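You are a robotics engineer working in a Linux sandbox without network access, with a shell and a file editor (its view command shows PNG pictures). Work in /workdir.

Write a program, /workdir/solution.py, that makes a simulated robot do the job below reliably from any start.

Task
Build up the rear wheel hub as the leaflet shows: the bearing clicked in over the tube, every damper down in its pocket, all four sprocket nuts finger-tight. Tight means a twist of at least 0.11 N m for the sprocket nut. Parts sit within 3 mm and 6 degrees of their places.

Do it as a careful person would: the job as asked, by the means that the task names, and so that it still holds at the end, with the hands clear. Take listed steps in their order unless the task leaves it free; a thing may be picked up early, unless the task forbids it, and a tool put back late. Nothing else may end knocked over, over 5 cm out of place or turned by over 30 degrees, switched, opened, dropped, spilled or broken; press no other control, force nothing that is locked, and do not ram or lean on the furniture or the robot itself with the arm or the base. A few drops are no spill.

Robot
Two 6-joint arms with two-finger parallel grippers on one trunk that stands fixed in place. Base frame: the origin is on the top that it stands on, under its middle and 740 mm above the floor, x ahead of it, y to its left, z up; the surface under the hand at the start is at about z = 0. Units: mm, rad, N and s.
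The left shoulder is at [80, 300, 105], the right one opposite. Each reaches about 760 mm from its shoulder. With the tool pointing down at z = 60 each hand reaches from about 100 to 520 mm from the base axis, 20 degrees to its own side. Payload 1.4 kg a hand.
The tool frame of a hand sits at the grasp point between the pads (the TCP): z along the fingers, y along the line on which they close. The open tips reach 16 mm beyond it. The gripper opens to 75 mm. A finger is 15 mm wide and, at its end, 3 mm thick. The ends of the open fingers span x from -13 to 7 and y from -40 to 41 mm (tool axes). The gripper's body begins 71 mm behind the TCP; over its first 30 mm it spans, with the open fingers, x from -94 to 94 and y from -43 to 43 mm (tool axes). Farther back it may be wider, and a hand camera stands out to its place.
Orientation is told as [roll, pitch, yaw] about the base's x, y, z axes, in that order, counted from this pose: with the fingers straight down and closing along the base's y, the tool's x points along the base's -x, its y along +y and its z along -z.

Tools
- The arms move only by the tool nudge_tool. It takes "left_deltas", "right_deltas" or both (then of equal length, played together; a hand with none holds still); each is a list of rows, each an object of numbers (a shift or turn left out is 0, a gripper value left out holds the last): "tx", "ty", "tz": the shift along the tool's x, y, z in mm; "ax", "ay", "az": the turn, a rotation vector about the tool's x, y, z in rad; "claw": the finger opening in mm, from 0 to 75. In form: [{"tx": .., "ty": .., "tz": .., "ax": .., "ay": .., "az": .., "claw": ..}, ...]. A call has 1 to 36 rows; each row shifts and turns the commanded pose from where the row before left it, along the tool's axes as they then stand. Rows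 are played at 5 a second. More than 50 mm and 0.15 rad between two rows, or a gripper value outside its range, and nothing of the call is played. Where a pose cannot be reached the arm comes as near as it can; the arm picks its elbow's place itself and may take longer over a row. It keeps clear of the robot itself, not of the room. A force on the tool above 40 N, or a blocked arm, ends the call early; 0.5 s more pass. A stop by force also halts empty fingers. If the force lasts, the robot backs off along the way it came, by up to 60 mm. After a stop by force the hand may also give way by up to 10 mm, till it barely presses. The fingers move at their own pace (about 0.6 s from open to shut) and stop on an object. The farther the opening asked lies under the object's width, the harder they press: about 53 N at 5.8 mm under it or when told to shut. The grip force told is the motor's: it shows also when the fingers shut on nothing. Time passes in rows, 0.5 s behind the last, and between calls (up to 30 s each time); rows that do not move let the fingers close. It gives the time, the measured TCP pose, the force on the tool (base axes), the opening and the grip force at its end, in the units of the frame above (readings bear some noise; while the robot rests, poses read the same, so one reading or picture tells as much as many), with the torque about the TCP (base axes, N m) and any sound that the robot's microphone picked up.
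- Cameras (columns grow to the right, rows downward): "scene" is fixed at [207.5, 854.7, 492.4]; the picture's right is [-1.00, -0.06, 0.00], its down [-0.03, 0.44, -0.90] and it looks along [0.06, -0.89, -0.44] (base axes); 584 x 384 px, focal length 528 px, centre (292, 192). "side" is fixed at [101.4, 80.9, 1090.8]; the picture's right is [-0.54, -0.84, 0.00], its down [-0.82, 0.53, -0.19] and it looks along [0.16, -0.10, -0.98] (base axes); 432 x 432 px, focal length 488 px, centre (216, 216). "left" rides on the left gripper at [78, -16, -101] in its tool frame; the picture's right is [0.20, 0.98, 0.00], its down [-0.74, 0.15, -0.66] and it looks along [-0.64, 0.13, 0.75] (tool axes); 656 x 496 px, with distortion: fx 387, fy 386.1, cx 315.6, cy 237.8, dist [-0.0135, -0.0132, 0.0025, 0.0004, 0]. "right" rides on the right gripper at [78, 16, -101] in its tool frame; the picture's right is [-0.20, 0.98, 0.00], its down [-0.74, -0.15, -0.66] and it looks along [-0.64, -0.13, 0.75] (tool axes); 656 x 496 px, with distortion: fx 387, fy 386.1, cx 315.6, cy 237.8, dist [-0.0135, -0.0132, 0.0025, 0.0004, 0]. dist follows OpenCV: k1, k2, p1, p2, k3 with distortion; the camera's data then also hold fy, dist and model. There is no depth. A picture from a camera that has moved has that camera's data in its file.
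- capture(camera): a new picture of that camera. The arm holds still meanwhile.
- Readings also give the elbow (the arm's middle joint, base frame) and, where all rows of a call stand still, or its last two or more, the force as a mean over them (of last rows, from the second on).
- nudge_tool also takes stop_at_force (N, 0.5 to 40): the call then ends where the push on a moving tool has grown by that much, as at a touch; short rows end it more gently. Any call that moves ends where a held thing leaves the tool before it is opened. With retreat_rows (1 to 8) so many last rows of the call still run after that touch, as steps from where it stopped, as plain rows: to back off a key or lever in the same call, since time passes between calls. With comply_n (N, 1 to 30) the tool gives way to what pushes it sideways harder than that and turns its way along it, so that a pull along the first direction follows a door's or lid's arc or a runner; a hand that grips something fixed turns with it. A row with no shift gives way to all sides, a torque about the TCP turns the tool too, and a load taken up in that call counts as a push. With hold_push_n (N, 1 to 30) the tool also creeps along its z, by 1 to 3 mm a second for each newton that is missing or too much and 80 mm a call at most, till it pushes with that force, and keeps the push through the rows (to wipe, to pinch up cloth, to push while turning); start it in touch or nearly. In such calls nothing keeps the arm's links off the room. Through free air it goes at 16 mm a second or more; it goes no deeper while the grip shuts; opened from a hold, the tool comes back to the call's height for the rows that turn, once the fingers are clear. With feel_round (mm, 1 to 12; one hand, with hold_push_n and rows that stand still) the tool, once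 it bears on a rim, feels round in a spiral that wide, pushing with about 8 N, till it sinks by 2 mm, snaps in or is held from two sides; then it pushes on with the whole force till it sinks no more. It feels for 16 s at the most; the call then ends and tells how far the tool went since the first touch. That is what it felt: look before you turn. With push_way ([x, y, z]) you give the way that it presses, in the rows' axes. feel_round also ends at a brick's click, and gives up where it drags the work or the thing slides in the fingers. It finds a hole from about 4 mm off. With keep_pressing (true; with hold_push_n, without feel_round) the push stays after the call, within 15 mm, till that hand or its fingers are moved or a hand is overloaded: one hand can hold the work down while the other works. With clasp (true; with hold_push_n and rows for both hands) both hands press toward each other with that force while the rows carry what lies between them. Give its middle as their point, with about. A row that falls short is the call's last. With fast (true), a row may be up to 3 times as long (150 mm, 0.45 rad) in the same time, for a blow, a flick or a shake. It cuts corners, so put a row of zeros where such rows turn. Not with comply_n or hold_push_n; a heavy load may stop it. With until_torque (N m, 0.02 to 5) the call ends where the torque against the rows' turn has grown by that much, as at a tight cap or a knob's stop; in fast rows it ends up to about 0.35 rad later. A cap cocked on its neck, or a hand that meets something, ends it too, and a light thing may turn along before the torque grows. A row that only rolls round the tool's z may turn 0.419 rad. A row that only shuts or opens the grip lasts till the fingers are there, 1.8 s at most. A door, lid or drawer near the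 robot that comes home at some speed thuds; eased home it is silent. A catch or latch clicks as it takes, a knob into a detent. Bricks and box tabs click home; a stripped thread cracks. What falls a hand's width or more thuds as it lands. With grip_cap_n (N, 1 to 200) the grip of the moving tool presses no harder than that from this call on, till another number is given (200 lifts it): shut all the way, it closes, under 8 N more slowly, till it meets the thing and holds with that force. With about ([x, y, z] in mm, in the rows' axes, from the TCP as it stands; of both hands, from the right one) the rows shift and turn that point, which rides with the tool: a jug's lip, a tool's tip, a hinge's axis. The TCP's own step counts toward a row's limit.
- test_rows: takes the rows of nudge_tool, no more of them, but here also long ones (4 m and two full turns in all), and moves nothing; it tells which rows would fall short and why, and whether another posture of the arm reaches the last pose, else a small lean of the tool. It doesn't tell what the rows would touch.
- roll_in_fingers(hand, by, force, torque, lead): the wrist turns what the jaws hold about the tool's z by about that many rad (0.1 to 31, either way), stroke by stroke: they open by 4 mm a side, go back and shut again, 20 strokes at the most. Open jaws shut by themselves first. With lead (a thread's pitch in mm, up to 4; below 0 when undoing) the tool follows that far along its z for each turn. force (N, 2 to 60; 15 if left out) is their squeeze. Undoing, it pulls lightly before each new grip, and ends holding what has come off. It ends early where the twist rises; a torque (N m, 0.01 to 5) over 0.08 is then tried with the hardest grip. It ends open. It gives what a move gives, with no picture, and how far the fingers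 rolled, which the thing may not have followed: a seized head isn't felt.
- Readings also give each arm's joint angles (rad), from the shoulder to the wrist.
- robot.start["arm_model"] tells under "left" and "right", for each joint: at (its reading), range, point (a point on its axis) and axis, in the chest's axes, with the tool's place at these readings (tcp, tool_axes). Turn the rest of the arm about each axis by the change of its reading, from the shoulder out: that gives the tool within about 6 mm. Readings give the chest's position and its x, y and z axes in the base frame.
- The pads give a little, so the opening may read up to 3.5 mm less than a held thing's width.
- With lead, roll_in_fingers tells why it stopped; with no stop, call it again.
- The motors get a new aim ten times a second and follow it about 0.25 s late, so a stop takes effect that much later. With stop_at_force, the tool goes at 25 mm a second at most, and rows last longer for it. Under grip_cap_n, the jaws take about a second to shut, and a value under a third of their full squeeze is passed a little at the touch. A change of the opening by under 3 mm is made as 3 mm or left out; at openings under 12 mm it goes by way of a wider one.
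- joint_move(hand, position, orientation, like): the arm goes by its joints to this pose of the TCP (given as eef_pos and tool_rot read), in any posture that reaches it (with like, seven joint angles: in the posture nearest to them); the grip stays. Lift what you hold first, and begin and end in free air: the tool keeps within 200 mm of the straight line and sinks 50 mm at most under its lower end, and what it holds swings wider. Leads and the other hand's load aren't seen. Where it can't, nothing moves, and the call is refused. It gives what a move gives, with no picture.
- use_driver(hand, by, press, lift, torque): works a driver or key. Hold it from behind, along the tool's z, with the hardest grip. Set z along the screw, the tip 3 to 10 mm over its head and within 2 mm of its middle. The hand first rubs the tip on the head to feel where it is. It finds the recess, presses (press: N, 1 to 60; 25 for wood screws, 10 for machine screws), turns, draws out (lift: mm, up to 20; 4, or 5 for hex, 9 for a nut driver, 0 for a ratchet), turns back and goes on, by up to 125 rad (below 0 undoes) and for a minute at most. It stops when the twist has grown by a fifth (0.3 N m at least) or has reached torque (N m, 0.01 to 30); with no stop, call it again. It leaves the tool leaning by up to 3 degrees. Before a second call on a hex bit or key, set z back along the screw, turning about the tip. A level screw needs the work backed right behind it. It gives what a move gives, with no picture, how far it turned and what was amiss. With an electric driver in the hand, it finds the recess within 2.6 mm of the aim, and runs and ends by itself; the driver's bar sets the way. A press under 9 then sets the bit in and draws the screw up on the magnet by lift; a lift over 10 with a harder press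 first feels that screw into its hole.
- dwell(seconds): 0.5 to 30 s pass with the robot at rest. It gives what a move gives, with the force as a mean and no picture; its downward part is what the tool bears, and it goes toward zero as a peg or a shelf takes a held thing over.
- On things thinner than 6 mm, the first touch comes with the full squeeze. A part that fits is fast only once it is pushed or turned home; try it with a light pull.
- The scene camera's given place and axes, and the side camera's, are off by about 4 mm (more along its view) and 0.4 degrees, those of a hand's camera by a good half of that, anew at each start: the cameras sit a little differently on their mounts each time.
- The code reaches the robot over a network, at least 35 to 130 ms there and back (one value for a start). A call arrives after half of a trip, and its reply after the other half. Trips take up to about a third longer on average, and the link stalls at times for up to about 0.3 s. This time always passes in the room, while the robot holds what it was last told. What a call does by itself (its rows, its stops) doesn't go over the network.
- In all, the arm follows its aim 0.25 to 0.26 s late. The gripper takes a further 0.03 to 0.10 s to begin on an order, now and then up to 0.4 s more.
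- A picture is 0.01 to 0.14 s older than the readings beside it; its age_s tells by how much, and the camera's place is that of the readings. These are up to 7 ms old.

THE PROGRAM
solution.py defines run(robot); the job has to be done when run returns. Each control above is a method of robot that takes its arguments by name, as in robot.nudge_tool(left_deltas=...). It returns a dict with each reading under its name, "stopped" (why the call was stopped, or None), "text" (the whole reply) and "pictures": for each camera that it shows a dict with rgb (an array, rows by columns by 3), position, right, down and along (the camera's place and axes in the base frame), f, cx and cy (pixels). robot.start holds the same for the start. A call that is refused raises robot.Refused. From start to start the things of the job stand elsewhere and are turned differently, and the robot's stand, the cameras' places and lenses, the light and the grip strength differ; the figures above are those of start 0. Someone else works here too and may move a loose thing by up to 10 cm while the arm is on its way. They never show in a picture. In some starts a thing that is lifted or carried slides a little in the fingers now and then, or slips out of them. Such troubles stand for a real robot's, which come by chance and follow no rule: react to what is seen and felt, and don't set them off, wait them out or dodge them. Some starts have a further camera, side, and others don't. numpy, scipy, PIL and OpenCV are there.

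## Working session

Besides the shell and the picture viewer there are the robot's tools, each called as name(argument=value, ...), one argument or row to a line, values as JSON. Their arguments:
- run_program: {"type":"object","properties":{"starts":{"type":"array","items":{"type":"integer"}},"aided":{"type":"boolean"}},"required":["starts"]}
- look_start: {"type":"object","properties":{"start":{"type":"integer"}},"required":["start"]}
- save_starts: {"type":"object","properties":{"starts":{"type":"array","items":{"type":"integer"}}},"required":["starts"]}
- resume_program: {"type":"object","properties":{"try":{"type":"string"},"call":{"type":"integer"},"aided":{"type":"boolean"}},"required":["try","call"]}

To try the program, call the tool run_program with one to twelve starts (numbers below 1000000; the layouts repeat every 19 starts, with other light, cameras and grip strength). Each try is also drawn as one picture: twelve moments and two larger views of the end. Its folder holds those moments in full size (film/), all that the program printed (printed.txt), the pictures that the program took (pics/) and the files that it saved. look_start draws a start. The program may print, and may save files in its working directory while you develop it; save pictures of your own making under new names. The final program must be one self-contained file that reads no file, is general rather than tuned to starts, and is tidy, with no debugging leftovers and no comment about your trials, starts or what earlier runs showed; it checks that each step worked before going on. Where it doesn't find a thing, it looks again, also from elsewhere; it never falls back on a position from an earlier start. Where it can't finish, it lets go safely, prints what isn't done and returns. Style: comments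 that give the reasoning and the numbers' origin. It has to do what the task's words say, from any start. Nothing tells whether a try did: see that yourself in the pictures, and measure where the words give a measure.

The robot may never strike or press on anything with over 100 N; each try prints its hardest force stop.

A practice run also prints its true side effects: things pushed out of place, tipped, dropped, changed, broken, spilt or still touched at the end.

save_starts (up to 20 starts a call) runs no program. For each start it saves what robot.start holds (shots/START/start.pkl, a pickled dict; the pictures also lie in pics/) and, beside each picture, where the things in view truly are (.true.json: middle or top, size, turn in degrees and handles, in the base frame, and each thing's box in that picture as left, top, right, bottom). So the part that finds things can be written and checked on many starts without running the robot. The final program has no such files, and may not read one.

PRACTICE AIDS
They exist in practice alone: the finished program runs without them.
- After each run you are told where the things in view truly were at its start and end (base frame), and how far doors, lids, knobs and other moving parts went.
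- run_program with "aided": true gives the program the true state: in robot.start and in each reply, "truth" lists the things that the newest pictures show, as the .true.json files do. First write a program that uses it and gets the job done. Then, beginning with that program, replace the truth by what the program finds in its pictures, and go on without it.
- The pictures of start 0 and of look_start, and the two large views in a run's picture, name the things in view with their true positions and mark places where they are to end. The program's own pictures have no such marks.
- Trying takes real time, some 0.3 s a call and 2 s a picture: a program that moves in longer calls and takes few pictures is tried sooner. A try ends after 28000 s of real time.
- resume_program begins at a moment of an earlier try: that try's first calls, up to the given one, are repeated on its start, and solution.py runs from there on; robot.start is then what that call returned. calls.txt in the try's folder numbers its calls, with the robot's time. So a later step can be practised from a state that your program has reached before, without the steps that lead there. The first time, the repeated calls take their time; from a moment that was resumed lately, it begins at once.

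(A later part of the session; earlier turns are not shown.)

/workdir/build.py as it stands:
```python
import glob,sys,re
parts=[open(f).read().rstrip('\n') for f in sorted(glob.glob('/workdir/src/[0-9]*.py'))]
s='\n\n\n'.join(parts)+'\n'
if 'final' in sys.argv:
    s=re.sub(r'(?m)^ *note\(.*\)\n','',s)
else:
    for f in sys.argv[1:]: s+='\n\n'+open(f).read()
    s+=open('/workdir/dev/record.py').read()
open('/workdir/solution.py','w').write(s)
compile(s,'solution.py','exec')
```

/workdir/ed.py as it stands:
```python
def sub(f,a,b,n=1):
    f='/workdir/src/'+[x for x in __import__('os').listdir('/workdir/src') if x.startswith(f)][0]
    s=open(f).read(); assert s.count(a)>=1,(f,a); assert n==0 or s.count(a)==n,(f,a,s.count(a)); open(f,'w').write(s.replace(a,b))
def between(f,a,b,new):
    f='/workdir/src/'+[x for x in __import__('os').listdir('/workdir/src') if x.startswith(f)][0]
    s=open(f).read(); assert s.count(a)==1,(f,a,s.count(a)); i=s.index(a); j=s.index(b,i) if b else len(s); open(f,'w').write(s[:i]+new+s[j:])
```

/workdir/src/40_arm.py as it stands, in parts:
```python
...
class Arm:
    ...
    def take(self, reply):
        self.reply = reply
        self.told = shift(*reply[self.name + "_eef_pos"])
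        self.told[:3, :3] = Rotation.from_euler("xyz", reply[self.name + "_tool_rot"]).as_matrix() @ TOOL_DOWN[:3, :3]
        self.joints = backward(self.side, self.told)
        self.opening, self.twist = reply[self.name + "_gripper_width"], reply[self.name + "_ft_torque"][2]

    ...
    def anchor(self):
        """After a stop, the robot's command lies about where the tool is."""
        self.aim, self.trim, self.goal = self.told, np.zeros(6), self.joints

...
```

```bash
cd /workdir && cat t31.py; grep -a "TROUBLE" runs/039_start*/log.txt | cut -c1-220
```

```text
# lenient replay of a recorded run from a checkpoint, synced by captures
from ds import *
import sys,lib
cv2.setNumThreads(1)
class Lenient(Replay):
    def __getattr__(s,name):
        def call(**kw):
            if name=='test_rows': return {'text':'every row is in reach'}
            while s.n+1<len(s.calls) and s.calls[s.n+1][0]=='test_rows': s.n+=1
            if name=='capture':
                while s.n+1<len(s.calls) and s.calls[s.n+1][0]!='capture': s.n+=1
                if s.n+1>=len(s.calls) or s.calls[s.n+1][1]!=kw: raise EndOfReplay(s.n)
                s.n+=1; return s.calls[s.n][2]
            if s.n+1>=len(s.calls): raise EndOfReplay(s.n)
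            if s.calls[s.n+1][0]=='nudge_tool': s.n+=1; return s.calls[s.n][2]
            return dict(next(c[2] for c in s.calls[s.n::-1] if c[0]=='nudge_tool'),stopped=None,text='')
        return call
def job_at(name,ckname,R):
    job=lib._load(f'/workdir/runs/{name}/{ckname}.ck',R,Job); room=job.room
    if not isinstance(room.mat,Thing):
        room.mat=Thing(MAT,shift(*place(room.mat)[:2])@turn(Z,yaw_of(room.board.pose))); room.things+=[room.mat,Thing(SURROUNDINGS,room.board.pose)]
    return job
if __name__=='__main__':
  name=sys.argv[1]; R=Lenient(name)
  def note(*a):
    if str(a[0])=='view': return
    if str(a[0])=='TROUBLE': print(R.n,*a); raise EndOfReplay(R.n)
    print(R.n,*[round(x,2) if isinstance(x,float) else x for x in a],flush=True)
  lib.note=note; np.set_printoptions(legacy='1.25',precision=1)
  for c in sys.argv[2:]:
    if not os.path.exists(f'/workdir/runs/{name}/{c}.ck'): continue
    job=job_at(name,c,R)
    try: job.mount(job.to_do[0])
    except EndOfReplay as e: print('END',e)
runs/039_start119/log.txt:[74 395s] TROUBLE the bearing isn't where it was
runs/039_start119/log.txt:[428 1181s] TROUBLE stopped in row 8 (left hand): the held thing left the tool; the commanded pose is now the measured one
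runs/039_start119/log.txt:[574 1935s] TROUBLE the wheel isn't where it was
runs/039_start119/log.txt:[655 2213s] TROUBLE the nut lies otherwise than it seemed
runs/039_start119/log.txt:[673 2241s] TROUBLE the wheel isn't where it was
runs/039_start119/log.txt:[748 2490s] TROUBLE the wheel isn't where it was
runs/039_start119/log.txt:[823 2735s] TROUBLE the wheel isn't where it was
runs/039_start119/log.txt:[905 2954s] TROUBLE stopped in row 20 (right hand): the force on the tool passed its limit at 40 N (the readings are from after the stop); the commanded pose is now the measured one
runs/039_start119/log.txt:[921 2990s] TROUBLE the wheel isn't where it was
runs/039_start119/log.txt:[996 3207s] TROUBLE the wheel isn't where it was
runs/039_start119/log.txt:[1071 3428s] TROUBLE the wheel isn't where it was
runs/039_start119/log.txt:[1162 3721s] TROUBLE the wheel isn't where it was
runs/039_start119/log.txt:[1239 3979s] TROUBLE the wheel isn't where it was
runs/039_start119/log.txt:[1314 4210s] TROUBLE the wheel isn't where it was
runs/039_start120/log.txt:[486 2001s] TROUBLE the nut isn't where it was
runs/039_start121/log.txt:[39 266s] TROUBLE the right hand has no clear way
runs/039_start121/log.txt:[47 289s] TROUBLE stopped in row 3 (right hand): the force on the tool passed its limit at 59 N (the readings are from after the stop) (hand on the robot's body); the commanded pose is now the m
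runs/039_start121/log.txt:[48 295s] TROUBLE the right hand has no clear way
runs/039_start121/log.txt:[395 1476s] TROUBLE the nut isn't where it was
runs/039_start121/log.txt:[554 2457s] TROUBLE the wheel isn't where it was
runs/039_start121/log.txt:[587 2535s] TROUBLE the nut lies otherwise than it seemed
runs/039_start124/log.txt:[86 397s] TROUBLE the bearing has tipped in the fingers
runs/039_start124/log.txt:[95 419s] TROUBLE the bearing has tipped in the fingers
runs/039_start124/log.txt:[106 455s] TROUBLE the bearing has tipped in the fingers
runs/039_start124/log.txt:[153 549s] TROUBLE the damper wasn't between the fingers
runs/039_start124/log.txt:[498 1794s] TROUBLE the right hand can't get there
runs/039_start124/log.txt:[604 2283s] TROUBLE the nut lies otherwise than it seemed
runs/039_start124/log.txt:[710 2774s] TROUBLE the collar has tipped in the fingers
runs/039_start125/log.txt:[207 673s] TROUBLE the damper lies otherwise than it seemed
runs/039_start125/log.txt:[287 834s] TROUBLE stopped in row 6 (left hand): the held thing left the tool; the commanded pose is now the measured one
runs/039_start125/log.txt:[316 913s] TROUBLE the left hand has no clear way
runs/039_start125/log.txt:[325 927s] TROUBLE the fingers didn't close on the nut as they should
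runs/039_start125/log.txt:[338 947s] TROUBLE the fingers didn't close on the nut as they should
runs/039_start125/log.txt:[352 966s] TROUBLE stopped in row 5 (left hand): the held thing left the tool; the commanded pose is now the measured one
runs/039_start125/log.txt:[502 1942s] TROUBLE the nut isn't where it was
runs/039_start125/log.txt:[586 2405s] TROUBLE the nut isn't where it was
runs/039_start125/log.txt:[595 2427s] TROUBLE the nut isn't where it was
runs/039_start125/log.txt:[609 2462s] TROUBLE the nut isn't where it was
runs/039_start125/log.txt:[659 2554s] TROUBLE the nut isn't where it was
runs/039_start125/log.txt:[688 2616s] TROUBLE the nut isn't where it was
runs/039_start125/log.txt:[752 2759s] TROUBLE the nut isn't where it was
runs/039_start125/log.txt:[797 2845s] TROUBLE the nut isn't where it was
runs/039_start125/log.txt:[834 2920s] TROUBLE the nut isn't where it was
runs/039_start125/log.txt:[868 3011s] TROUBLE the nut isn't where it was
runs/039_start126/log.txt:[517 2193s] TROUBLE the fingers didn't close on the nut as they should
runs/039_start128/log.txt:[111 507s] TROUBLE the bearing doesn't go in
runs/039_start128/log.txt:[325 965s] TROUBLE stopped in row 6 (left hand): the held thing left the tool; the commanded pose is now the measured one
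runs/039_start128/log.txt:[428 1512s] TROUBLE the fingers didn't close on the nut as they should
runs/039_start128/log.txt:[524 1988s] TROUBLE the wheel isn't where it was
runs/039_start128/log.txt:[525 1992s] TROUBLE the right hand can't get there
runs/039_start128/log.txt:[537 2012s] TROUBLE the right hand can't get there
runs/039_start128/log.txt:[538 2013s] TROUBLE the right hand can't get there
runs/039_start128/log.txt:[539 2014s] TROUBLE the right hand can't get there
runs/039_start128/log.txt:[540 2015s] TROUBLE the right hand can't get there
runs/039_start128/log.txt:[541 2015s] TROUBLE the right hand can't get there
runs/039_start128/log.txt:[542 2016s] TROUBLE the right hand can't get there
runs/039_start128/log.txt:[543 2017s] TROUBLE the right hand can't get there
runs/039_start128/log.txt:[544 2017s] TROUBLE the right hand can't get there
runs/039_start128/log.txt:[545 2018s] TROUBLE the right hand can't get there
runs/039_start128/log.txt:[546 2019s] TROUBLE the right hand can't get there
runs/039_start128/log.txt:[547 2020s] TROUBLE the right hand can't get there
runs/039_start128/log.txt:[548 2021s] TROUBLE the right hand can't get there
runs/039_start128/log.txt:[549 2022s] TROUBLE the right hand can't get there
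runs/039_start130/log.txt:[97 479s] TROUBLE stopped in row 5 (right hand): the held thing left the tool; the commanded pose is now the measured one
runs/039_start132/log.txt:[200 662s] TROUBLE the damper lies otherwise than it seemed
runs/039_start132/log.txt:[204 674s] TROUBLE the damper lies otherwise than it seemed
runs/039_start132/log.txt:[208 688s] TROUBLE the damper lies otherwise than it seemed
runs/039_start132/log.txt:[227 746s] TROUBLE the left hand has no clear way
runs/039_start132/log.txt:[228 749s] TROUBLE the left hand has no clear way
runs/039_start132/log.txt:[535 2240s] TROUBLE there is no room to turn the nut
```

```bash
cd /workdir && grep -a "^\[52[4-6] \|^\[53[78] " runs/039_start128/log.txt | cut -c1-420; grep -a "^\[49[6-9] " runs/039_start124/log.txt | cut -c1-420; head -30 src/10_frames.py; cat dev/e7.py | head -40
```

```text
[524 1988s]   base wheel 0.16 27 [-0.   -0.03 -0.14  2.72 -0.43 -0.53]
[524 1988s]   base wheel 0.46 76 [-0.07  0.02  1.05  4.37  0.68  1.39]
[524 1988s] TROUBLE the wheel isn't where it was
[525 1992s]     > nudge_tool right hand out of reach, approached as far as the arm can: row 1 (row 1: the arm can't take that pose from this posture; short by 0.0 mm and 0.07 rad)
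[525 1992s] TROUBLE the right hand can't get there
[537 2012s]     > nudge_tool right hand out of reach, approached as far as the arm can: row 1 (row 1: joint 4 at its end (1 is at the shoulder); short by 7.0 mm and 0.052 rad)
[537 2012s] TROUBLE the right hand can't get there
[538 2013s]     > nudge_tool right hand out of reach, approached as far as the arm can: row 2 (row 2: joint 4 at its end (1 is at the shoulder); short by 8.0 mm and 0.0 rad)
[538 2013s] TROUBLE the right hand can't get there
[498 1794s]     > nudge_tool right hand out of reach, approached as far as the arm can: row 1 (row 1: the arm would meet the robot's body; short by 5.0 mm and 0.0 rad)
[498 1794s] TROUBLE the right hand can't get there
[499 1803s] PLAN nut [ 201. -212.    8.] 99 left lean 78 cost 17.71 False [250.   0.  22.]
import copy
from collections import Counter
from functools import lru_cache
from itertools import islice

import cv2
import numpy as np
from scipy.spatial import ConvexHull
from scipy.spatial.transform import Rotation

X, Y, Z = np.eye(3)
DEG = np.pi / 180


# ---------------------------------------------------------------- poses
# A pose is a 4 x 4 matrix in mm. All of these also take stacks of them.

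def shift(x=0.0, y=0.0, z=0.0):
    x, y, z = np.broadcast_arrays(x, y, z)
    pose = np.zeros(x.shape + (4, 4)) + np.eye(4)
    pose[..., :3, 3] = np.stack([x, y, z], -1)
    return pose


def turn(axis, angle=1.0):
    """The turn by the rotation vector axis * angle."""
    vector = np.asarray(axis, float) * np.asarray(angle, float)[..., None]
    pose = np.zeros(vector.shape[:-1] + (4, 4)) + np.eye(4)
    pose[..., :3, :3] = Rotation.from_rotvec(vector.reshape(-1, 3)).as_matrix().reshape(vector.shape + (3,))
    return pose
def _build(self):
    for arm in self.arms:
      arm.play(arm.filled([own(arm, PARK)]), {0: 23})
    for arm in self.arms:
      for base in ([0.6, 0.35, 1.05],):
        for sway, roll in ((0.17, 0), (0.17, 0.8), (0.17, 1.4), (0.17, 1.7), (0.17, 2.0), (0, 2.0), (-0.17, 2.0), (-0.1, -1.0), (-0.1, -1.6), (-0.1, -2.0), (0.15, -2.0)):
          try:
            arm.play(arm.filled([own(arm, np.array([*base, 1.35, sway, roll]))]))
            arm.play(arm.filled([own(arm, np.array([*base, 1.525, sway, roll]))] * 3))
            note(arm.name, sway, roll, 1000 * (arm.joints - arm.goal), arm.reply[arm.name + '_ft_torque'], arm.reply[arm.name + '_contact_force'])
          except Trouble as t:
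            note('trouble', t)
      arm.play(arm.filled([own(arm, PARK)]), {0: 23})
Job.build = _build
```

```bash
cd /workdir && python3 - <<'EOF'
from ed import *
sub('10','from collections import Counter\n','from collections import Counter\nfrom contextlib import suppress\n')
sub('40','''        """After a stop, the robot's command lies about where the tool is."""
''','''        """A stop sets the robot's command to where the tool is. After a row that fell short, a joint move on the spot does."""
        if not self.reply["stopped"]:
            position, orientation, like = (self.reply[self.name + key] for key in ("_eef_pos", "_tool_rot", "_joint angles"))
            with suppress(self.robot.Refused):
                self.take(self.robot.joint_move(hand=self.name, position=position, orientation=orientation, like=like))
''')
EOF
python3 lint.py | grep -v "^unused [a-z]* in"; python3 build.py
(time python3 t31.py 039_start130 survey left13 left12 left6 left5 left1) 2>&1 | cut -c1-200 | grep -v "base \|held " | tail -90
```

```text
unused globals ['NUT_ON_SIDE', '_io', '_load', '_os', '_sys']
unused methods ['persistent_id']
unread attrs []
unknown []
32 PLAN tube [ 128. -107.   10.] 89 right lean 54 cost 8.38 False [ 330. -200.   35.]
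35   board 0.84 24 [-12.3   0.1  -0. ]
35   see tube (75, 0.67, True, array([ 0. , -0.9, -0.3, -3.1,  1.8,  0.2]), 'z', 10.60538214633793)
41   took tube 17.3 [-0.3 -0.9  0.1  3.1 -0.7  0.4]
43   onward False inf [ 330. -200.   35.] 9
49 PLAN tube [ 330. -200.   34.] 0 right lean -8 cost 1.68 True [ 0.  0. 78.]
52   see tube (93, 0.73, True, array([ 0.1,  0.2,  0. ,  6. , -4.2, -1. ]), 'z', 10.977859472188618)
56   took tube 17.3 [-0.2 -0.1  0.2  0.1  0.1 -1.1]
58   onward True 1.14 [ 0.  0. 78.] 0
63   trim [-0.8  1.3 -0.9]
65    by ray -2.58
65    stands [ 0.2  0.8  0.3 -2.4  0.6 -0.7] lag 5.58 [2.2, -0.3, 17.4]
67    by ray -1.1
67    stands [ 0.1  1.3  0.4 -2.5  1.1 -0.7] lag 6.5 [-1.2, -2.1, 17.5]
69    by ray -1.24
69    stands [-0.3  2.   0.3 -1.4  0.7 -0.7] lag 6.57 [0.5, 0.3, 18.1]
71    stands [ -1.5   2.9   0.   -0.9  -1.5 -10.6] lag -1.35 [1.9, 2.4, 2.4]
73    stands [ -1.7   3.2   0.1  -1.   -1.6 -20.2] lag -0.23 [-0.6, 0.0, 0.6]
82   press -22.3 0.16 [0.9, 3.3, 1.2] False
83   press -14.3 -0.33 [2.9, 2.1, 0.2] False
84   press -6.3 -0.25 [-1.1, -1.2, -0.2] False
85   press 1.7 2.88 [3.3, 2.1, 8.2] False
86   press 8.0 7.94 [4.3, -0.6, 20.9] False
87   felt 1.06 right 0
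89 PLAN bearing [ 89. -68.   6.] 0 right lean 0 cost 2.78 True [ 0.  0. 72.]
92   see bearing (161, 0.68, True, array([-0.1,  0.2, -0. ,  3.8,  2.3, -0.8]), 'z', -0.3404408129104774)
96   took bearing 35.6 [ 0.1  0.   0.2  1.  -0.1 -1.1]
END 97
286 PLAN sprocket [343. 230.  29.] 0 left lean -8 cost 2.76 True [ 0.  0. 44.]
289   see sprocket 0.94 136.97 [ 0.  -0.1 -0.2 -0.2 -1.3  1. ]
295   took sprocket 47.5 [ 0.1 -0.   0.1 -0.6  0.6  1. ]
297   onward True 1.49 [ 0.  0. 44.] 0
302   trim [ 0.9 -0.3 -0.8]
304    stands [-0.  -0.   0.   1.8 -0.1  0.2] lag 5.16 [2.8, -3.5, 12.9]
306    stands [ 0.5  0.3  0.   0.8  0.4 -7.9] lag -0.6 [0.1, -1.9, -0.7]
308    stands [  0.5   0.3  -0.2   0.9  -0.1 -16.9] lag 1.1 [0.2, 0.4, -1.6]
312   seated sprocket 0.84 197 0.75 high -0.06 tilt 0.11 [0.4 0.4]
312 PLAN nut [119.   4.   7.] 0 right lean 0 cost 2.56 True [ 32. -32.  48.]
317   see nut (69, 0.77, True, array([-0.1, -0.4,  7.3,  1.4,  2.5, -0.4]), 'z', -0.06842868610272458)
322   took nut 13.7 [ 0.1 -0.2 -0.1  0.9 -0.5  0.1]
324   onward True 1.84 [ 32. -32.  48.] 0
329   trim [-1.8  1.7 -1.2]
331    stands [-0.2 -1.   0.7 -0.2  0.1 -5.2] lag 2.61 [0.4, 1.7, 13.5]
335    pulled 0.37 lag -3.37
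338   nut depth 5.42 guess 5.72 0.66 0.73 23.8 0.0
340   stroke 117 126 True 12.6 0.04
341   nut depth 6.72 guess 6.26 0.51 0.7 12.6 0.04
343   stroke 243 0 True 12.6 0.01
344   nut depth 7.36 guess 7.57 0.58 0.7 12.6 0.01
346   stroke 243 0 True 12.6 -0.02
347   nut depth 8.28 guess 8.21 0.6 0.75 12.6 -0.02
349   stroke 243 0 True 12.6 0.04
350   nut depth 8.64 guess 9.13 0.52 0.76 12.6 0.04
352   stroke 243 0 True 12.6 0.0
353   nut depth 9.59 guess 9.48 0.66 0.77 12.6 0.0
355   stroke 243 0 True 12.6 0.0
356   nut depth 10.6 guess 10.44 0.68 0.81 12.6 0.0
358   stroke 243 0 True 12.6 0.05
359   nut depth 10.98 guess 11.44 0.67 0.81 12.6 0.05
361   stroke 243 0 True 12.6 0.01
362   nut depth 11.77 guess 11.82 0.75 0.85 12.6 0.01
365   stroke 243 3 False 12.2 0.04
366   nut depth 12.36 guess 12.63 0.66 0.83 12.2 0.04
371   tighten 0.15 free 0.02 along 0.55 12.2
373   tighten 0.25 free 0.02 along 0.61 12.2
374   nut depth 12.11 guess 11.2 0.57 0.62 12.2 0.25
577 PLAN collar [ 227. -321.   24.] 0 right lean -8 cost 2.01 True [ 0.  0. 47.]
582   see collar (123, 0.88, True, array([ 0. , -0.3,  0. ,  2.4, -0.5, -0.2]), 'z', 11.692570028817148)
587   took collar 20.9 [-0.1  0.   0.  -0.  -0.2 -0.4]
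589   onward True 1.33 [ 0.  0. 47.] 0
594   trim [-1.1  1.  -0.5]
596    by ray -1.57
596    stands [ 0.8 -0.   0.6 -1.4  0.4 -0.7] lag 4.84 [2.0, 2.1, 17.1]
598    by ray -0.9
598    stands [ 0.3  0.8 -0.2 -3.6 -0.3 -0.7] lag 4.94 [0.0, 1.1, 18.0]
600    by ray -0.85
600    stands [ 0.3  0.8  0.5 -1.7  1.4 -0.7] lag 5.84 [-0.8, 0.3, 17.1]
602    stands [-1.2  1.   0.1 -0.3  0.  -9.4] lag -1.45 [-2.9, -4.6, -2.7]
604    stands [ -1.5   0.9   0.1  -0.3   0.2 -12.8] lag -0.48 [1.2, 1.1, 3.7]
613   press 4.3 4.9 [1.5, -0.5, 13.2] False
614   press 7.3 7.19 [2.8, -3.1, 18.8] False
615   felt 0.88 right 0

real	0m13.853s
user	0m15.253s
sys	0m0.303s
```

```bash
cd /workdir && rm -rf src_042 && cp -r src src_042 && python3 build.py && tail -5 solution.py && grep -c "_build" solution.py; free -m; df -h /workdir | tail -1
```

```text
        print('[%d %ds]' % (rec.n, _time.time() - t0), *[round(x, 2) if isinstance(x, float) else x for x in a], file=log, flush=True)
    try: _run(rec)
    except Exception:
        note(_traceback.format_exc()); print(_traceback.format_exc()[-120:])
    note('end')
0
               total        used        free      shared  buff/cache   available
Mem:            3984         377        3382          13         467        3607
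Swap:              0           0           0
/dev/vda        252G  8.5G   73G  11% /
```

run_program(
  starts=[190,192,193,198,199,203,207,195,204,197],
)

```text
start 190: the program ran to its end; ended at 942 s after 620 calls; force stops 0; side effects: none; picture: runs/042_start190/film.png
truly, at the start (base frame, mm): long distance tube middle [217.0, 50.0, 34.0], turned -81.0 degrees; black rubber damper middle [478.0, -142.0, 22.0], turned 29.0 degrees; black rubber damper middle [449.0, 37.0, 22.0], turned -144.0 degrees; black rubber damper middle [339.0, -272.0, 22.0], turned -81.0 degrees; black rubber damper middle [435.0, -333.0, 22.0], turned 110.0 degrees; sprocket carrier middle [280.0, 170.0, 33.0], turned -90.0 degrees; gold sprocket middle [392.0, 282.0, 29.0], turned -90.0 degrees; short black axle collar middle [263.0, -274.0, 24.0], turned -95.0 degrees; orange wheel bearing middle [149.0, 13.0, 6.0], turned -129.0 degrees; sprocket nut middle [390.0, -129.0, 19.0], turned 40.0 degrees; sprocket nut middle [439.0, -205.0, 19.0], turned 172.0 degrees; sprocket nut middle [197.0, -106.0, 7.0], turned -58.0 degrees; sprocket nut middle [242.0, -336.0, 19.0], turned 88.0 degrees; orange shop t-shirt middle [408.0, 583.0, 44.0], its own corners (two of the hem, then the upper outer ends) [[400.0, 677.0, 3.0], [426.0, 573.0, 2.0], [279.0, 664.0, 12.0], [467.0, 652.0, 1.0]], the middle of its top edge [376.0, 473.0, 5.0], 12% lying open; rear wheel hub middle [315.0, 10.0, 49.0], turned -90.0 degrees; hub parts board middle [350.0, 10.0, 13.0], turned -90.0 degrees
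truly, at the end (base frame, mm): long distance tube middle [315.0, 11.0, 48.0], turned -94.0 degrees; black rubber damper middle [354.0, 11.0, 72.0], turned -2.0 degrees; black rubber damper middle [317.0, 50.0, 72.0], turned 89.0 degrees; black rubber damper middle [314.0, -28.0, 72.0], turned -92.0 degrees; black rubber damper middle [276.0, 13.0, 72.0], turned 179.0 degrees; sprocket carrier middle [315.0, 11.0, 89.0], turned 178.0 degrees; gold sprocket middle [316.0, 11.0, 94.0], turned -92.0 degrees; short black axle collar middle [315.0, 11.0, 103.0], turned 126.0 degrees; orange wheel bearing middle [315.0, 11.0, 76.0], turned -115.0 degrees; sprocket nut middle [282.0, -19.0, 103.0], turned 137.0 degrees; sprocket nut middle [346.0, -22.0, 103.0], turned -88.0 degrees; sprocket nut middle [285.0, 45.0, 103.0], turned -54.0 degrees; sprocket nut middle [348.0, 42.0, 103.0], turned -97.0 degrees; orange shop t-shirt middle [408.0, 583.0, 44.0], its own corners (two of the hem, then the upper outer ends) [[400.0, 677.0, 3.0], [426.0, 573.0, 2.0], [279.0, 664.0, 12.0], [467.0, 652.0, 1.0]], the middle of its top edge [376.0, 473.0, 5.0], 12% lying open; rear wheel hub middle [315.0, 11.0, 49.0], turned -90.0 degrees; hub parts board middle [350.0, 10.0, 13.0], turned -90.0 degrees

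start 192: the program ran to its end; ended at 888 s after 587 calls; force stops 0; side effects: none; picture: runs/042_start192/film.png
truly, at the start (base frame, mm): long distance tube middle [158.0, 65.0, 22.0], turned -9.0 degrees; black rubber damper middle [431.0, -15.0, 22.0], turned 162.0 degrees; black rubber damper middle [448.0, -117.0, 22.0], turned -152.0 degrees; black rubber damper middle [445.0, -228.0, 22.0], turned 149.0 degrees; black rubber damper middle [307.0, -295.0, 22.0], turned -122.0 degrees; sprocket carrier middle [280.0, 220.0, 33.0], turned -90.0 degrees; gold sprocket middle [392.0, 332.0, 29.0], turned -90.0 degrees; short black axle collar middle [223.0, -241.0, 24.0], turned -22.0 degrees; orange wheel bearing middle [127.0, -122.0, 6.0], turned -49.0 degrees; sprocket nut middle [323.0, -109.0, 19.0], turned 165.0 degrees; sprocket nut middle [422.0, 146.0, 19.0], turned 130.0 degrees; sprocket nut middle [119.0, -3.0, 7.0], turned -15.0 degrees; sprocket nut middle [299.0, -231.0, 19.0], turned 25.0 degrees; rear wheel hub middle [315.0, 60.0, 49.0], turned -90.0 degrees; hub parts board middle [350.0, 60.0, 13.0], turned -90.0 degrees; hub leaflet middle [628.0, 82.0, 133.0], turned -90.0 degrees
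truly, at the end (base frame, mm): long distance tube middle [316.0, 61.0, 48.0], turned 21.0 degrees; black rubber damper middle [317.0, 100.0, 72.0], turned 89.0 degrees; black rubber damper middle [355.0, 62.0, 72.0], turned 0.0 degrees; black rubber damper middle [276.0, 62.0, 72.0], turned 179.0 degrees; black rubber damper middle [316.0, 22.0, 72.0], turned -90.0 degrees; sprocket carrier middle [317.0, 62.0, 89.0], turned 179.0 degrees; gold sprocket middle [318.0, 62.0, 94.0], turned 179.0 degrees; short black axle collar middle [317.0, 62.0, 103.0], turned 53.0 degrees; orange wheel bearing middle [316.0, 61.0, 76.0], turned -155.0 degrees; sprocket nut middle [349.0, 94.0, 103.0], turned -139.0 degrees; sprocket nut middle [285.0, 31.0, 103.0], turned 101.0 degrees; sprocket nut middle [286.0, 94.0, 103.0], turned 113.0 degrees; sprocket nut middle [348.0, 30.0, 103.0], turned 84.0 degrees; rear wheel hub middle [316.0, 61.0, 49.0], turned -90.0 degrees; orange shop t-shirt middle [408.0, 633.0, 44.0], its own corners (two of the hem, then the upper outer ends) [[400.0, 727.0, 3.0], [426.0, 623.0, 2.0], [279.0, 714.0, 12.0], [467.0, 702.0, 1.0]], the middle of its top edge [376.0, 523.0, 5.0], 12% lying open; hub parts board middle [350.0, 60.0, 13.0], turned -90.0 degrees

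start 193: the program ran to its end; ended at 899 s after 627 calls; force stops 0; side effects: none; picture: runs/042_start193/film.png
truly, at the start (base frame, mm): long distance tube middle [260.0, -179.0, 34.0], turned 53.0 degrees; black rubber damper middle [395.0, -152.0, 22.0], turned 80.0 degrees; black rubber damper middle [452.0, 125.0, 22.0], turned -143.0 degrees; black rubber damper middle [312.0, -286.0, 22.0], turned 34.0 degrees; black rubber damper middle [411.0, -238.0, 22.0], turned -152.0 degrees; sprocket carrier middle [280.0, 220.0, 33.0], turned -90.0 degrees; gold sprocket middle [392.0, 332.0, 29.0], turned -90.0 degrees; short black axle collar middle [232.0, -274.0, 24.0], turned 103.0 degrees; orange wheel bearing middle [196.0, -139.0, 6.0], turned 105.0 degrees; sprocket nut middle [291.0, -117.0, 19.0], turned 6.0 degrees; sprocket nut middle [124.0, -184.0, 7.0], turned -138.0 degrees; sprocket nut middle [477.0, -292.0, 19.0], turned -113.0 degrees; rear wheel hub middle [315.0, 60.0, 49.0], turned -90.0 degrees; hub parts board middle [350.0, 60.0, 13.0], turned -90.0 degrees; hub leaflet middle [622.0, -48.0, 133.0], turned -91.0 degrees; orange shop t-shirt middle [408.0, 633.0, 44.0], its own corners (two of the hem, then the upper outer ends) [[400.0, 727.0, 3.0], [426.0, 623.0, 2.0], [279.0, 714.0, 12.0], [467.0, 702.0, 1.0]], the middle of its top edge [376.0, 523.0, 5.0], 12% lying open
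truly, at the end (base frame, mm): long distance tube middle [315.0, 59.0, 48.0], turned 97.0 degrees; black rubber damper middle [317.0, 99.0, 72.0], turned 89.0 degrees; black rubber damper middle [276.0, 60.0, 72.0], turned 179.0 degrees; black rubber damper middle [315.0, 21.0, 72.0], turned -92.0 degrees; black rubber damper middle [355.0, 58.0, 72.0], turned -1.0 degrees; sprocket carrier middle [316.0, 59.0, 89.0], turned 178.0 degrees; gold sprocket middle [316.0, 59.0, 94.0], turned 178.0 degrees; short black axle collar middle [316.0, 60.0, 103.0], turned 174.0 degrees; orange wheel bearing middle [315.0, 60.0, 76.0], turned -164.0 degrees; sprocket nut middle [285.0, 92.0, 103.0], turned 103.0 degrees; sprocket nut middle [283.0, 29.0, 103.0], turned -143.0 degrees; sprocket nut middle [349.0, 90.0, 103.0], turned -7.0 degrees; sprocket nut middle [346.0, 26.0, 103.0], turned -45.0 degrees; rear wheel hub middle [315.0, 60.0, 49.0], turned -90.0 degrees; hub parts board middle [350.0, 60.0, 13.0], turned -90.0 degrees; orange shop t-shirt middle [408.0, 633.0, 44.0], its own corners (two of the hem, then the upper outer ends) [[400.0, 727.0, 3.0], [426.0, 623.0, 2.0], [279.0, 714.0, 12.0], [467.0, 702.0, 1.0]], the middle of its top edge [376.0, 523.0, 5.0], 12% lying open

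start 198: the program ran to its end; ended at 1809 s after 1137 calls; force stops 0; side effects: none; picture: runs/042_start198/film.png
truly, at the start (base frame, mm): long distance tube middle [137.0, -184.0, 22.0], turned 159.0 degrees; black rubber damper middle [316.0, -225.0, 22.0], turned 2.0 degrees; black rubber damper middle [428.0, -89.0, 22.0], turned -22.0 degrees; black rubber damper middle [415.0, -374.0, 22.0], turned 29.0 degrees; black rubber damper middle [234.0, -415.0, 21.0], turned 3.0 degrees; sprocket carrier middle [230.0, 120.0, 33.0], turned -90.0 degrees; gold sprocket middle [342.0, 232.0, 29.0], turned -90.0 degrees; short black axle collar middle [142.0, -328.0, 12.0], turned 116.0 degrees; orange wheel bearing middle [221.0, -172.0, 18.0], turned 138.0 degrees; sprocket nut middle [353.0, 119.0, 19.0], turned -137.0 degrees; sprocket nut middle [386.0, 16.0, 19.0], turned 94.0 degrees; sprocket nut middle [133.0, -64.0, 7.0], turned 45.0 degrees; sprocket nut middle [287.0, -386.0, 19.0], turned 4.0 degrees; orange shop t-shirt middle [358.0, 533.0, 44.0], its own corners (two of the hem, then the upper outer ends) [[350.0, 627.0, 3.0], [376.0, 523.0, 2.0], [229.0, 614.0, 12.0], [417.0, 602.0, 1.0]], the middle of its top edge [326.0, 423.0, 5.0], 12% lying open; rear wheel hub middle [265.0, -40.0, 49.0], turned -90.0 degrees; hub parts board middle [300.0, -40.0, 13.0], turned -90.0 degrees
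truly, at the end (base frame, mm): long distance tube middle [266.0, -39.0, 48.0], turned -66.0 degrees; black rubber damper middle [265.0, -78.0, 72.0], turned -92.0 degrees; black rubber damper middle [305.0, -42.0, 72.0], turned -2.0 degrees; black rubber damper middle [227.0, -39.0, 72.0], turned 178.0 degrees; black rubber damper middle [268.0, 0.0, 72.0], turned 88.0 degrees; sprocket carrier middle [267.0, -40.0, 89.0], turned 177.0 degrees; gold sprocket middle [267.0, -40.0, 94.0], turned -94.0 degrees; short black axle collar middle [142.0, -328.0, 12.0], turned 116.0 degrees; orange wheel bearing middle [266.0, -39.0, 76.0], turned -118.0 degrees; sprocket nut middle [236.0, -7.0, 103.0], turned 121.0 degrees; sprocket nut middle [300.0, -10.0, 103.0], turned 90.0 degrees; sprocket nut middle [297.0, -73.0, 103.0], turned 70.0 degrees; sprocket nut middle [233.0, -70.0, 103.0], turned 145.0 degrees; orange shop t-shirt middle [358.0, 533.0, 44.0], its own corners (two of the hem, then the upper outer ends) [[350.0, 627.0, 3.0], [376.0, 523.0, 2.0], [229.0, 614.0, 12.0], [417.0, 602.0, 1.0]], the middle of its top edge [326.0, 423.0, 5.0], 12% lying open; rear wheel hub middle [266.0, -39.0, 49.0], turned -91.0 degrees; hub parts board middle [300.0, -40.0, 13.0], turned -90.0 degrees
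                                                                  ^^^^^^^^^^^^^^^^^^^^^^^^^^^^^^
RuntimeError: watchdog

start 199: the program ran to its end; ended at 884 s after 608 calls; force stops 0; side effects: none; picture: runs/042_start199/film.png
truly, at the start (base frame, mm): long distance tube middle [342.0, -222.0, 34.0], turned -73.0 degrees; black rubber damper middle [462.0, -95.0, 22.0], turned -50.0 degrees; black rubber damper middle [412.0, -186.0, 22.0], turned 90.0 degrees; black rubber damper middle [412.0, -252.0, 22.0], turned -90.0 degrees; black rubber damper middle [359.0, -350.0, 22.0], turned 92.0 degrees; sprocket carrier middle [280.0, 170.0, 33.0], turned -90.0 degrees; gold sprocket middle [392.0, 282.0, 29.0], turned -90.0 degrees; short black axle collar middle [273.0, -279.0, 24.0], turned -73.0 degrees; orange wheel bearing middle [223.0, -101.0, 18.0], turned 140.0 degrees; sprocket nut middle [474.0, 32.0, 19.0], turned 71.0 degrees; sprocket nut middle [481.0, 105.0, 19.0], turned 149.0 degrees; sprocket nut middle [115.0, -198.0, 7.0], turned -15.0 degrees; sprocket nut middle [487.0, -384.0, 7.0], turned -42.0 degrees; orange shop t-shirt middle [408.0, 583.0, 44.0], its own corners (two of the hem, then the upper outer ends) [[400.0, 677.0, 3.0], [426.0, 573.0, 2.0], [279.0, 664.0, 12.0], [467.0, 652.0, 1.0]], the middle of its top edge [376.0, 473.0, 5.0], 12% lying open; rear wheel hub middle [315.0, 10.0, 49.0], turned -90.0 degrees; hub parts board middle [350.0, 10.0, 13.0], turned -90.0 degrees
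truly, at the end (base frame, mm): long distance tube middle [315.0, 10.0, 48.0], turned -43.0 degrees; black rubber damper middle [315.0, -29.0, 72.0], turned -92.0 degrees; black rubber damper middle [276.0, 11.0, 72.0], turned 179.0 degrees; sprocket carrier middle [316.0, 10.0, 89.0], turned 178.0 degrees; gold sprocket middle [316.0, 10.0, 94.0], turned -93.0 degrees; short black axle collar middle [316.0, 10.0, 103.0], turned 15.0 degrees; orange wheel bearing middle [316.0, 10.0, 76.0], turned 125.0 degrees; sprocket nut middle [349.0, 41.0, 103.0], turned 139.0 degrees; sprocket nut middle [285.0, 43.0, 103.0], turned 106.0 degrees; sprocket nut middle [346.0, -23.0, 103.0], turned -33.0 degrees; sprocket nut middle [283.0, -20.0, 103.0], turned 81.0 degrees; orange shop t-shirt middle [408.0, 583.0, 44.0], its own corners (two of the hem, then the upper outer ends) [[400.0, 677.0, 3.0], [426.0, 573.0, 2.0], [279.0, 664.0, 12.0], [467.0, 652.0, 1.0]], the middle of its top edge [376.0, 473.0, 5.0], 12% lying open; rear wheel hub middle [316.0, 10.0, 49.0], turned -90.0 degrees; hub parts board middle [350.0, 10.0, 13.0], turned -90.0 degrees

start 203: the program ran to its end; ended at 1158 s after 722 calls; force stops 0; side effects: none; picture: runs/042_start203/film.png
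truly, at the start (base frame, mm): long distance tube middle [179.0, 98.0, 22.0], turned -96.0 degrees; black rubber damper middle [480.0, -66.0, 22.0], turned 179.0 degrees; black rubber damper middle [412.0, -136.0, 22.0], turned 90.0 degrees; black rubber damper middle [385.0, -214.0, 22.0], turned -173.0 degrees; black rubber damper middle [453.0, -331.0, 17.0], turned -147.0 degrees; sprocket carrier middle [280.0, 220.0, 33.0], turned -90.0 degrees; gold sprocket middle [392.0, 332.0, 29.0], turned -90.0 degrees; short black axle collar middle [280.0, -252.0, 24.0], turned 178.0 degrees; orange wheel bearing middle [129.0, -28.0, 6.0], turned -112.0 degrees; sprocket nut middle [500.0, 26.0, 7.0], turned -75.0 degrees; sprocket nut middle [412.0, 72.0, 19.0], turned 174.0 degrees; sprocket nut middle [201.0, 45.0, 7.0], turned 111.0 degrees; sprocket nut middle [439.0, -265.0, 19.0], turned 62.0 degrees; rear wheel hub middle [315.0, 60.0, 49.0], turned -90.0 degrees; hub parts board middle [350.0, 60.0, 13.0], turned -90.0 degrees; hub leaflet middle [625.0, 60.0, 133.0], turned -90.0 degrees
truly, at the end (base frame, mm): long distance tube middle [318.0, 63.0, 48.0], turned -56.0 degrees; black rubber damper middle [356.0, 70.0, 72.0], turned 9.0 degrees; black rubber damper middle [279.0, 57.0, 72.0], turned -171.0 degrees; black rubber damper middle [310.0, 101.0, 72.0], turned 100.0 degrees; black rubber damper middle [323.0, 24.0, 72.0], turned -81.0 degrees; sprocket carrier middle [316.0, 64.0, 89.0], turned -171.0 degrees; gold sprocket middle [316.0, 64.0, 94.0], turned -171.0 degrees; short black axle collar middle [317.0, 64.0, 103.0], turned -114.0 degrees; orange wheel bearing middle [318.0, 63.0, 76.0], turned -86.0 degrees; sprocket nut middle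 [343.0, 100.0, 103.0], turned -13.0 degrees; sprocket nut middle [353.0, 37.0, 103.0], turned 127.0 degrees; sprocket nut middle [280.0, 91.0, 103.0], turned 165.0 degrees; sprocket nut middle [290.0, 28.0, 103.0], turned 177.0 degrees; rear wheel hub middle [318.0, 63.0, 49.0], turned -80.0 degrees; orange shop t-shirt middle [408.0, 633.0, 44.0], its own corners (two of the hem, then the upper outer ends) [[400.0, 727.0, 3.0], [426.0, 623.0, 2.0], [279.0, 714.0, 12.0], [467.0, 702.0, 1.0]], the middle of its top edge [376.0, 523.0, 5.0], 12% lying open; hub parts board middle [350.0, 60.0, 13.0], turned -90.0 degrees

start 207: the program ran to its end; ended at 1028 s after 648 calls; force stops 0; side effects: none; picture: runs/042_start207/film.png
truly, at the start (base frame, mm): long distance tube middle [176.0, 36.0, 22.0], turned 174.0 degrees; black rubber damper middle [472.0, 72.0, 22.0], turned 36.0 degrees; black rubber damper middle [402.0, -154.0, 22.0], turned -111.0 degrees; black rubber damper middle [359.0, -327.0, 15.0], turned 89.0 degrees; black rubber damper middle [268.0, -286.0, 22.0], turned -95.0 degrees; sprocket carrier middle [280.0, 220.0, 33.0], turned -90.0 degrees; gold sprocket middle [392.0, 332.0, 29.0], turned -90.0 degrees; short black axle collar middle [170.0, -223.0, 12.0], turned 178.0 degrees; orange wheel bearing middle [169.0, 95.0, 6.0], turned -136.0 degrees; sprocket nut middle [483.0, -108.0, 19.0], turned 170.0 degrees; sprocket nut middle [499.0, -157.0, 7.0], turned -162.0 degrees; sprocket nut middle [183.0, -112.0, 7.0], turned -29.0 degrees; sprocket nut middle [377.0, -283.0, 19.0], turned -22.0 degrees; hub parts board middle [350.0, 60.0, 13.0], turned -90.0 degrees; rear wheel hub middle [315.0, 60.0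, 49.0], turned -90.0 degrees; hub leaflet middle [625.0, 60.0, 133.0], turned -90.0 degrees
truly, at the end (base frame, mm): long distance tube middle [315.0, 61.0, 48.0], turned -168.0 degrees; black rubber damper middle [354.0, 61.0, 72.0], turned -1.0 degrees; black rubber damper middle [316.0, 21.0, 72.0], turned -90.0 degrees; black rubber damper middle [276.0, 62.0, 72.0], turned 179.0 degrees; black rubber damper middle [317.0, 100.0, 72.0], turned 90.0 degrees; sprocket carrier middle [317.0, 61.0, 89.0], turned 179.0 degrees; gold sprocket middle [317.0, 61.0, 94.0], turned 179.0 degrees; short black axle collar middle [317.0, 61.0, 103.0], turned -32.0 degrees; orange wheel bearing middle [315.0, 61.0, 76.0], turned -137.0 degrees; sprocket nut middle [349.0, 92.0, 103.0], turned -8.0 degrees; sprocket nut middle [348.0, 29.0, 103.0], turned -44.0 degrees; sprocket nut middle [285.0, 93.0, 103.0], turned -11.0 degrees; sprocket nut middle [285.0, 29.0, 103.0], turned 117.0 degrees; rear wheel hub middle [315.0, 61.0, 49.0], turned -90.0 degrees; hub parts board middle [350.0, 60.0, 13.0], turned -90.0 degrees; orange shop t-shirt middle [408.0, 633.0, 44.0], its own corners (two of the hem, then the upper outer ends) [[400.0, 727.0, 3.0], [426.0, 623.0, 2.0], [279.0, 714.0, 12.0], [467.0, 702.0, 1.0]], the middle of its top edge [376.0, 523.0, 5.0], 12% lying open

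start 195: the program ran to its end; ended at 1050 s after 657 calls; force stops 0; side effects: none; picture: runs/042_start195/film.png
truly, at the start (base frame, mm): long distance tube middle [178.0, -86.0, 22.0], turned -45.0 degrees; black rubber damper middle [463.0, 129.0, 22.0], turned -34.0 degrees; black rubber damper middle [495.0, -188.0, 17.0], turned -6.0 degrees; black rubber damper middle [283.0, -247.0, 22.0], turned 160.0 degrees; black rubber damper middle [375.0, -375.0, 17.0], turned 112.0 degrees; sprocket carrier middle [280.0, 170.0, 33.0], turned -90.0 degrees; gold sprocket middle [392.0, 282.0, 29.0], turned -90.0 degrees; short black axle collar middle [152.0, -260.0, 12.0], turned -69.0 degrees; orange wheel bearing middle [119.0, -36.0, 6.0], turned -120.0 degrees; sprocket nut middle [293.0, -93.0, 19.0], turned 42.0 degrees; sprocket nut middle [460.0, 50.0, 19.0], turned -12.0 degrees; sprocket nut middle [153.0, 16.0, 7.0], turned -100.0 degrees; sprocket nut middle [484.0, -334.0, 19.0], turned -142.0 degrees; orange shop t-shirt middle [408.0, 583.0, 44.0], its own corners (two of the hem, then the upper outer ends) [[400.0, 677.0, 3.0], [426.0, 573.0, 2.0], [279.0, 664.0, 12.0], [467.0, 652.0, 1.0]], the middle of its top edge [376.0, 473.0, 5.0], 12% lying open; rear wheel hub middle [315.0, 10.0, 49.0], turned -90.0 degrees; hub parts board middle [350.0, 10.0, 13.0], turned -90.0 degrees
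truly, at the end (base frame, mm): long distance tube middle [316.0, 11.0, 48.0], turned -61.0 degrees; black rubber damper middle [317.0, -28.0, 72.0], turned -90.0 degrees; black rubber damper middle [355.0, 11.0, 72.0], turned 0.0 degrees; black rubber damper middle [277.0, 12.0, 72.0], turned 179.0 degrees; sprocket carrier middle [317.0, 12.0, 89.0], turned 179.0 degrees; gold sprocket middle [318.0, 12.0, 94.0], turned -91.0 degrees; short black axle collar middle [317.0, 12.0, 103.0], turned -12.0 degrees; orange wheel bearing middle [316.0, 11.0, 76.0], turned -107.0 degrees; sprocket nut middle [348.0, -21.0, 103.0], turned -135.0 degrees; sprocket nut middle [350.0, 43.0, 103.0], turned 83.0 degrees; sprocket nut middle [286.0, 44.0, 103.0], turned 44.0 degrees; sprocket nut middle [285.0, -19.0, 103.0], turned 24.0 degrees; orange shop t-shirt middle [408.0, 583.0, 44.0], its own corners (two of the hem, then the upper outer ends) [[400.0, 677.0, 3.0], [426.0, 573.0, 2.0], [279.0, 664.0, 12.0], [467.0, 652.0, 1.0]], the middle of its top edge [376.0, 473.0, 5.0], 12% lying open; rear wheel hub middle [316.0, 11.0, 49.0], turned -90.0 degrees; hub parts board middle [350.0, 10.0, 13.0], turned -90.0 degrees

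start 204: the program ran to its end; ended at 2372 s after 1401 calls; force stops 0; side effects: none; picture: runs/042_start204/film.png
truly, at the start (base frame, mm): long distance tube middle [182.0, -61.0, 22.0], turned 26.0 degrees; black rubber damper middle [388.0, -122.0, 22.0], turned 38.0 degrees; black rubber damper middle [460.0, 1.0, 22.0], turned -118.0 degrees; black rubber damper middle [291.0, -301.0, 22.0], turned -171.0 degrees; black rubber damper middle [449.0, -274.0, 22.0], turned 114.0 degrees; sprocket carrier middle [280.0, 220.0, 33.0], turned -90.0 degrees; gold sprocket middle [392.0, 332.0, 29.0], turned -90.0 degrees; short black axle collar middle [224.0, -215.0, 24.0], turned -21.0 degrees; orange wheel bearing middle [201.0, -163.0, 13.0], turned -42.0 degrees; sprocket nut middle [477.0, 121.0, 19.0], turned -34.0 degrees; sprocket nut middle [473.0, -128.0, 19.0], turned -76.0 degrees; sprocket nut middle [255.0, -60.0, 19.0], turned 9.0 degrees; sprocket nut middle [337.0, -307.0, 19.0], turned -85.0 degrees; rear wheel hub middle [315.0, 60.0, 49.0], turned -90.0 degrees; hub parts board middle [350.0, 60.0, 13.0], turned -90.0 degrees; hub leaflet middle [616.0, 62.0, 133.0], turned -89.0 degrees
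truly, at the end (base frame, mm): long distance tube middle [316.0, 60.0, 48.0], turned 55.0 degrees; black rubber damper middle [354.0, 58.0, 72.0], turned 0.0 degrees; black rubber damper middle [316.0, 99.0, 72.0], turned 89.0 degrees; black rubber damper middle [315.0, 21.0, 72.0], turned -92.0 degrees; black rubber damper middle [276.0, 60.0, 72.0], turned 179.0 degrees; sprocket carrier middle [315.0, 59.0, 89.0], turned -92.0 degrees; gold sprocket middle [316.0, 59.0, 94.0], turned 178.0 degrees; short black axle collar middle [224.0, -215.0, 24.0], turned -21.0 degrees; orange wheel bearing middle [315.0, 60.0, 76.0], turned 124.0 degrees; sprocket nut middle [282.0, 29.0, 103.0], turned -82.0 degrees; sprocket nut middle [285.0, 92.0, 103.0], turned -130.0 degrees; sprocket nut middle [337.0, -307.0, 19.0], turned -85.0 degrees; rear wheel hub middle [315.0, 60.0, 49.0], turned -90.0 degrees; hub parts board middle [350.0, 60.0, 13.0], turned -90.0 degrees; hub leaflet middle [616.0, 62.0, 133.0], turned -89.0 degrees
                                                                  ^^^^^^^^^^^^^^^^^^^^^^^^^^^^^^
RuntimeError: watchdog

start 197: the program ran to its end; ended at 988 s after 636 calls; force stops 0; side effects: none; picture: runs/042_start197/film.png
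truly, at the start (base frame, mm): long distance tube middle [185.0, -161.0, 9.0], turned 90.0 degrees; black rubber damper middle [461.0, 5.0, 22.0], turned -55.0 degrees; black rubber damper middle [299.0, -205.0, 22.0], turned 12.0 degrees; black rubber damper middle [480.0, -290.0, 22.0], turned 121.0 degrees; black rubber damper middle [308.0, -335.0, 22.0], turned 169.0 degrees; sprocket carrier middle [280.0, 170.0, 33.0], turned -90.0 degrees; gold sprocket middle [392.0, 282.0, 29.0], turned -90.0 degrees; short black axle collar middle [204.0, -261.0, 12.0], turned 142.0 degrees; orange wheel bearing middle [198.0, -20.0, 12.0], turned 81.0 degrees; sprocket nut middle [305.0, -137.0, 19.0], turned 170.0 degrees; sprocket nut middle [422.0, -69.0, 19.0], turned -31.0 degrees; sprocket nut middle [103.0, -39.0, 7.0], turned 161.0 degrees; sprocket nut middle [350.0, -256.0, 19.0], turned -70.0 degrees; orange shop t-shirt middle [408.0, 583.0, 44.0], its own corners (two of the hem, then the upper outer ends) [[400.0, 677.0, 3.0], [426.0, 573.0, 2.0], [279.0, 664.0, 12.0], [467.0, 652.0, 1.0]], the middle of its top edge [376.0, 473.0, 5.0], 12% lying open; rear wheel hub middle [315.0, 10.0, 49.0], turned -90.0 degrees; hub parts board middle [350.0, 10.0, 13.0], turned -90.0 degrees
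truly, at the end (base frame, mm): long distance tube middle [315.0, 11.0, 48.0], turned 105.0 degrees; black rubber damper middle [355.0, 9.0, 72.0], turned -1.0 degrees; black rubber damper middle [314.0, -29.0, 72.0], turned -91.0 degrees; black rubber damper middle [317.0, 50.0, 72.0], turned 89.0 degrees; black rubber damper middle [276.0, 12.0, 72.0], turned 179.0 degrees; sprocket carrier middle [315.0, 11.0, 89.0], turned 177.0 degrees; gold sprocket middle [316.0, 11.0, 94.0], turned -93.0 degrees; short black axle collar middle [315.0, 11.0, 103.0], turned 109.0 degrees; orange wheel bearing middle [315.0, 11.0, 76.0], turned 137.0 degrees; sprocket nut middle [346.0, -23.0, 103.0], turned -69.0 degrees; sprocket nut middle [349.0, 41.0, 103.0], turned 70.0 degrees; sprocket nut middle [285.0, 44.0, 103.0], turned -76.0 degrees; sprocket nut middle [282.0, -20.0, 103.0], turned 81.0 degrees; orange shop t-shirt middle [408.0, 583.0, 44.0], its own corners (two of the hem, then the upper outer ends) [[400.0, 677.0, 3.0], [426.0, 573.0, 2.0], [279.0, 664.0, 12.0], [467.0, 652.0, 1.0]], the middle of its top edge [376.0, 473.0, 5.0], 12% lying open; rear wheel hub middle [315.0, 11.0, 49.0], turned -90.0 degrees; hub parts board middle [350.0, 10.0, 13.0], turned -90.0 degrees
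```

```bash
cd /workdir; grep -a "TROUBLE" runs/042_start*/log.txt | sed 's/runs.042_start//; s/.log.txt//' | cut -c1-150
```

```text
190:[163 502s] TROUBLE the damper isn't where it was
190:[468 2041s] TROUBLE the right hand can't get there
195:[113 488s] TROUBLE the damper lies otherwise than it seemed
195:[192 656s] TROUBLE stopped in row 10 (right hand): the held thing left the tool; the commanded pose is now the measured one
195:[230 762s] TROUBLE the damper isn't where it was
197:[38 251s] TROUBLE the right hand bears on something
198:[64 299s] TROUBLE the hub isn't where it was
198:[240 670s] TROUBLE stopped in row 6 (left hand): the held thing left the tool; the commanded pose is now the measured one
198:[340 1163s] TROUBLE stopped in row 9 (left hand): the held thing left the tool; the commanded pose is now the measured one
198:[558 2390s] TROUBLE the collar lies awkwardly
198:[562 2404s] TROUBLE the collar lies awkwardly
198:[566 2416s] TROUBLE the collar lies awkwardly
198:[567 2419s] TROUBLE the collar can't be reached
198:[571 2428s] TROUBLE the collar can't be reached
198:[624 2531s] TROUBLE the collar can't be reached
198:[808 2852s] TROUBLE the collar can't be reached
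198:[812 2860s] TROUBLE the collar can't be reached
198:[861 2942s] TROUBLE the collar can't be reached
198:[903 3040s] TROUBLE the collar can't be reached
198:[937 3111s] TROUBLE the collar can't be reached
198:[972 3198s] TROUBLE the collar can't be reached
198:[1018 3309s] TROUBLE the collar can't be reached
198:[1073 3416s] TROUBLE the collar can't be reached
198:[1137 3517s] TROUBLE the collar can't be reached
199:[474 1922s] TROUBLE the nut lies otherwise than it seemed
199:[478 1930s] TROUBLE the nut lies otherwise than it seemed
199:[482 1937s] TROUBLE the nut lies awkwardly
203:[73 359s] TROUBLE the bearing isn't where it was
203:[108 498s] TROUBLE the hub isn't where it was
204:[266 795s] TROUBLE the damper isn't where it was
204:[471 1561s] TROUBLE the nut isn't where it was
204:[545 1756s] TROUBLE the nut isn't where it was
204:[635 1954s] TROUBLE the right hand can't get there
204:[743 2408s] TROUBLE the nut isn't where it was
204:[762 2445s] TROUBLE the nut isn't where it was
204:[833 2585s] TROUBLE the nut isn't where it was
204:[1009 3001s] TROUBLE the nut isn't where it was
204:[1064 3109s] TROUBLE the nut isn't where it was
204:[1132 3261s] TROUBLE the nut isn't where it was
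204:[1181 3357s] TROUBLE the nut isn't where it was
204:[1240 3450s] TROUBLE the nut isn't where it was
204:[1275 3512s] TROUBLE the nut isn't where it was
204:[1321 3582s] TROUBLE the nut isn't where it was
204:[1363 3648s] TROUBLE the nut isn't where it was
207:[602 2631s] TROUBLE the collar has tipped in the fingers
```

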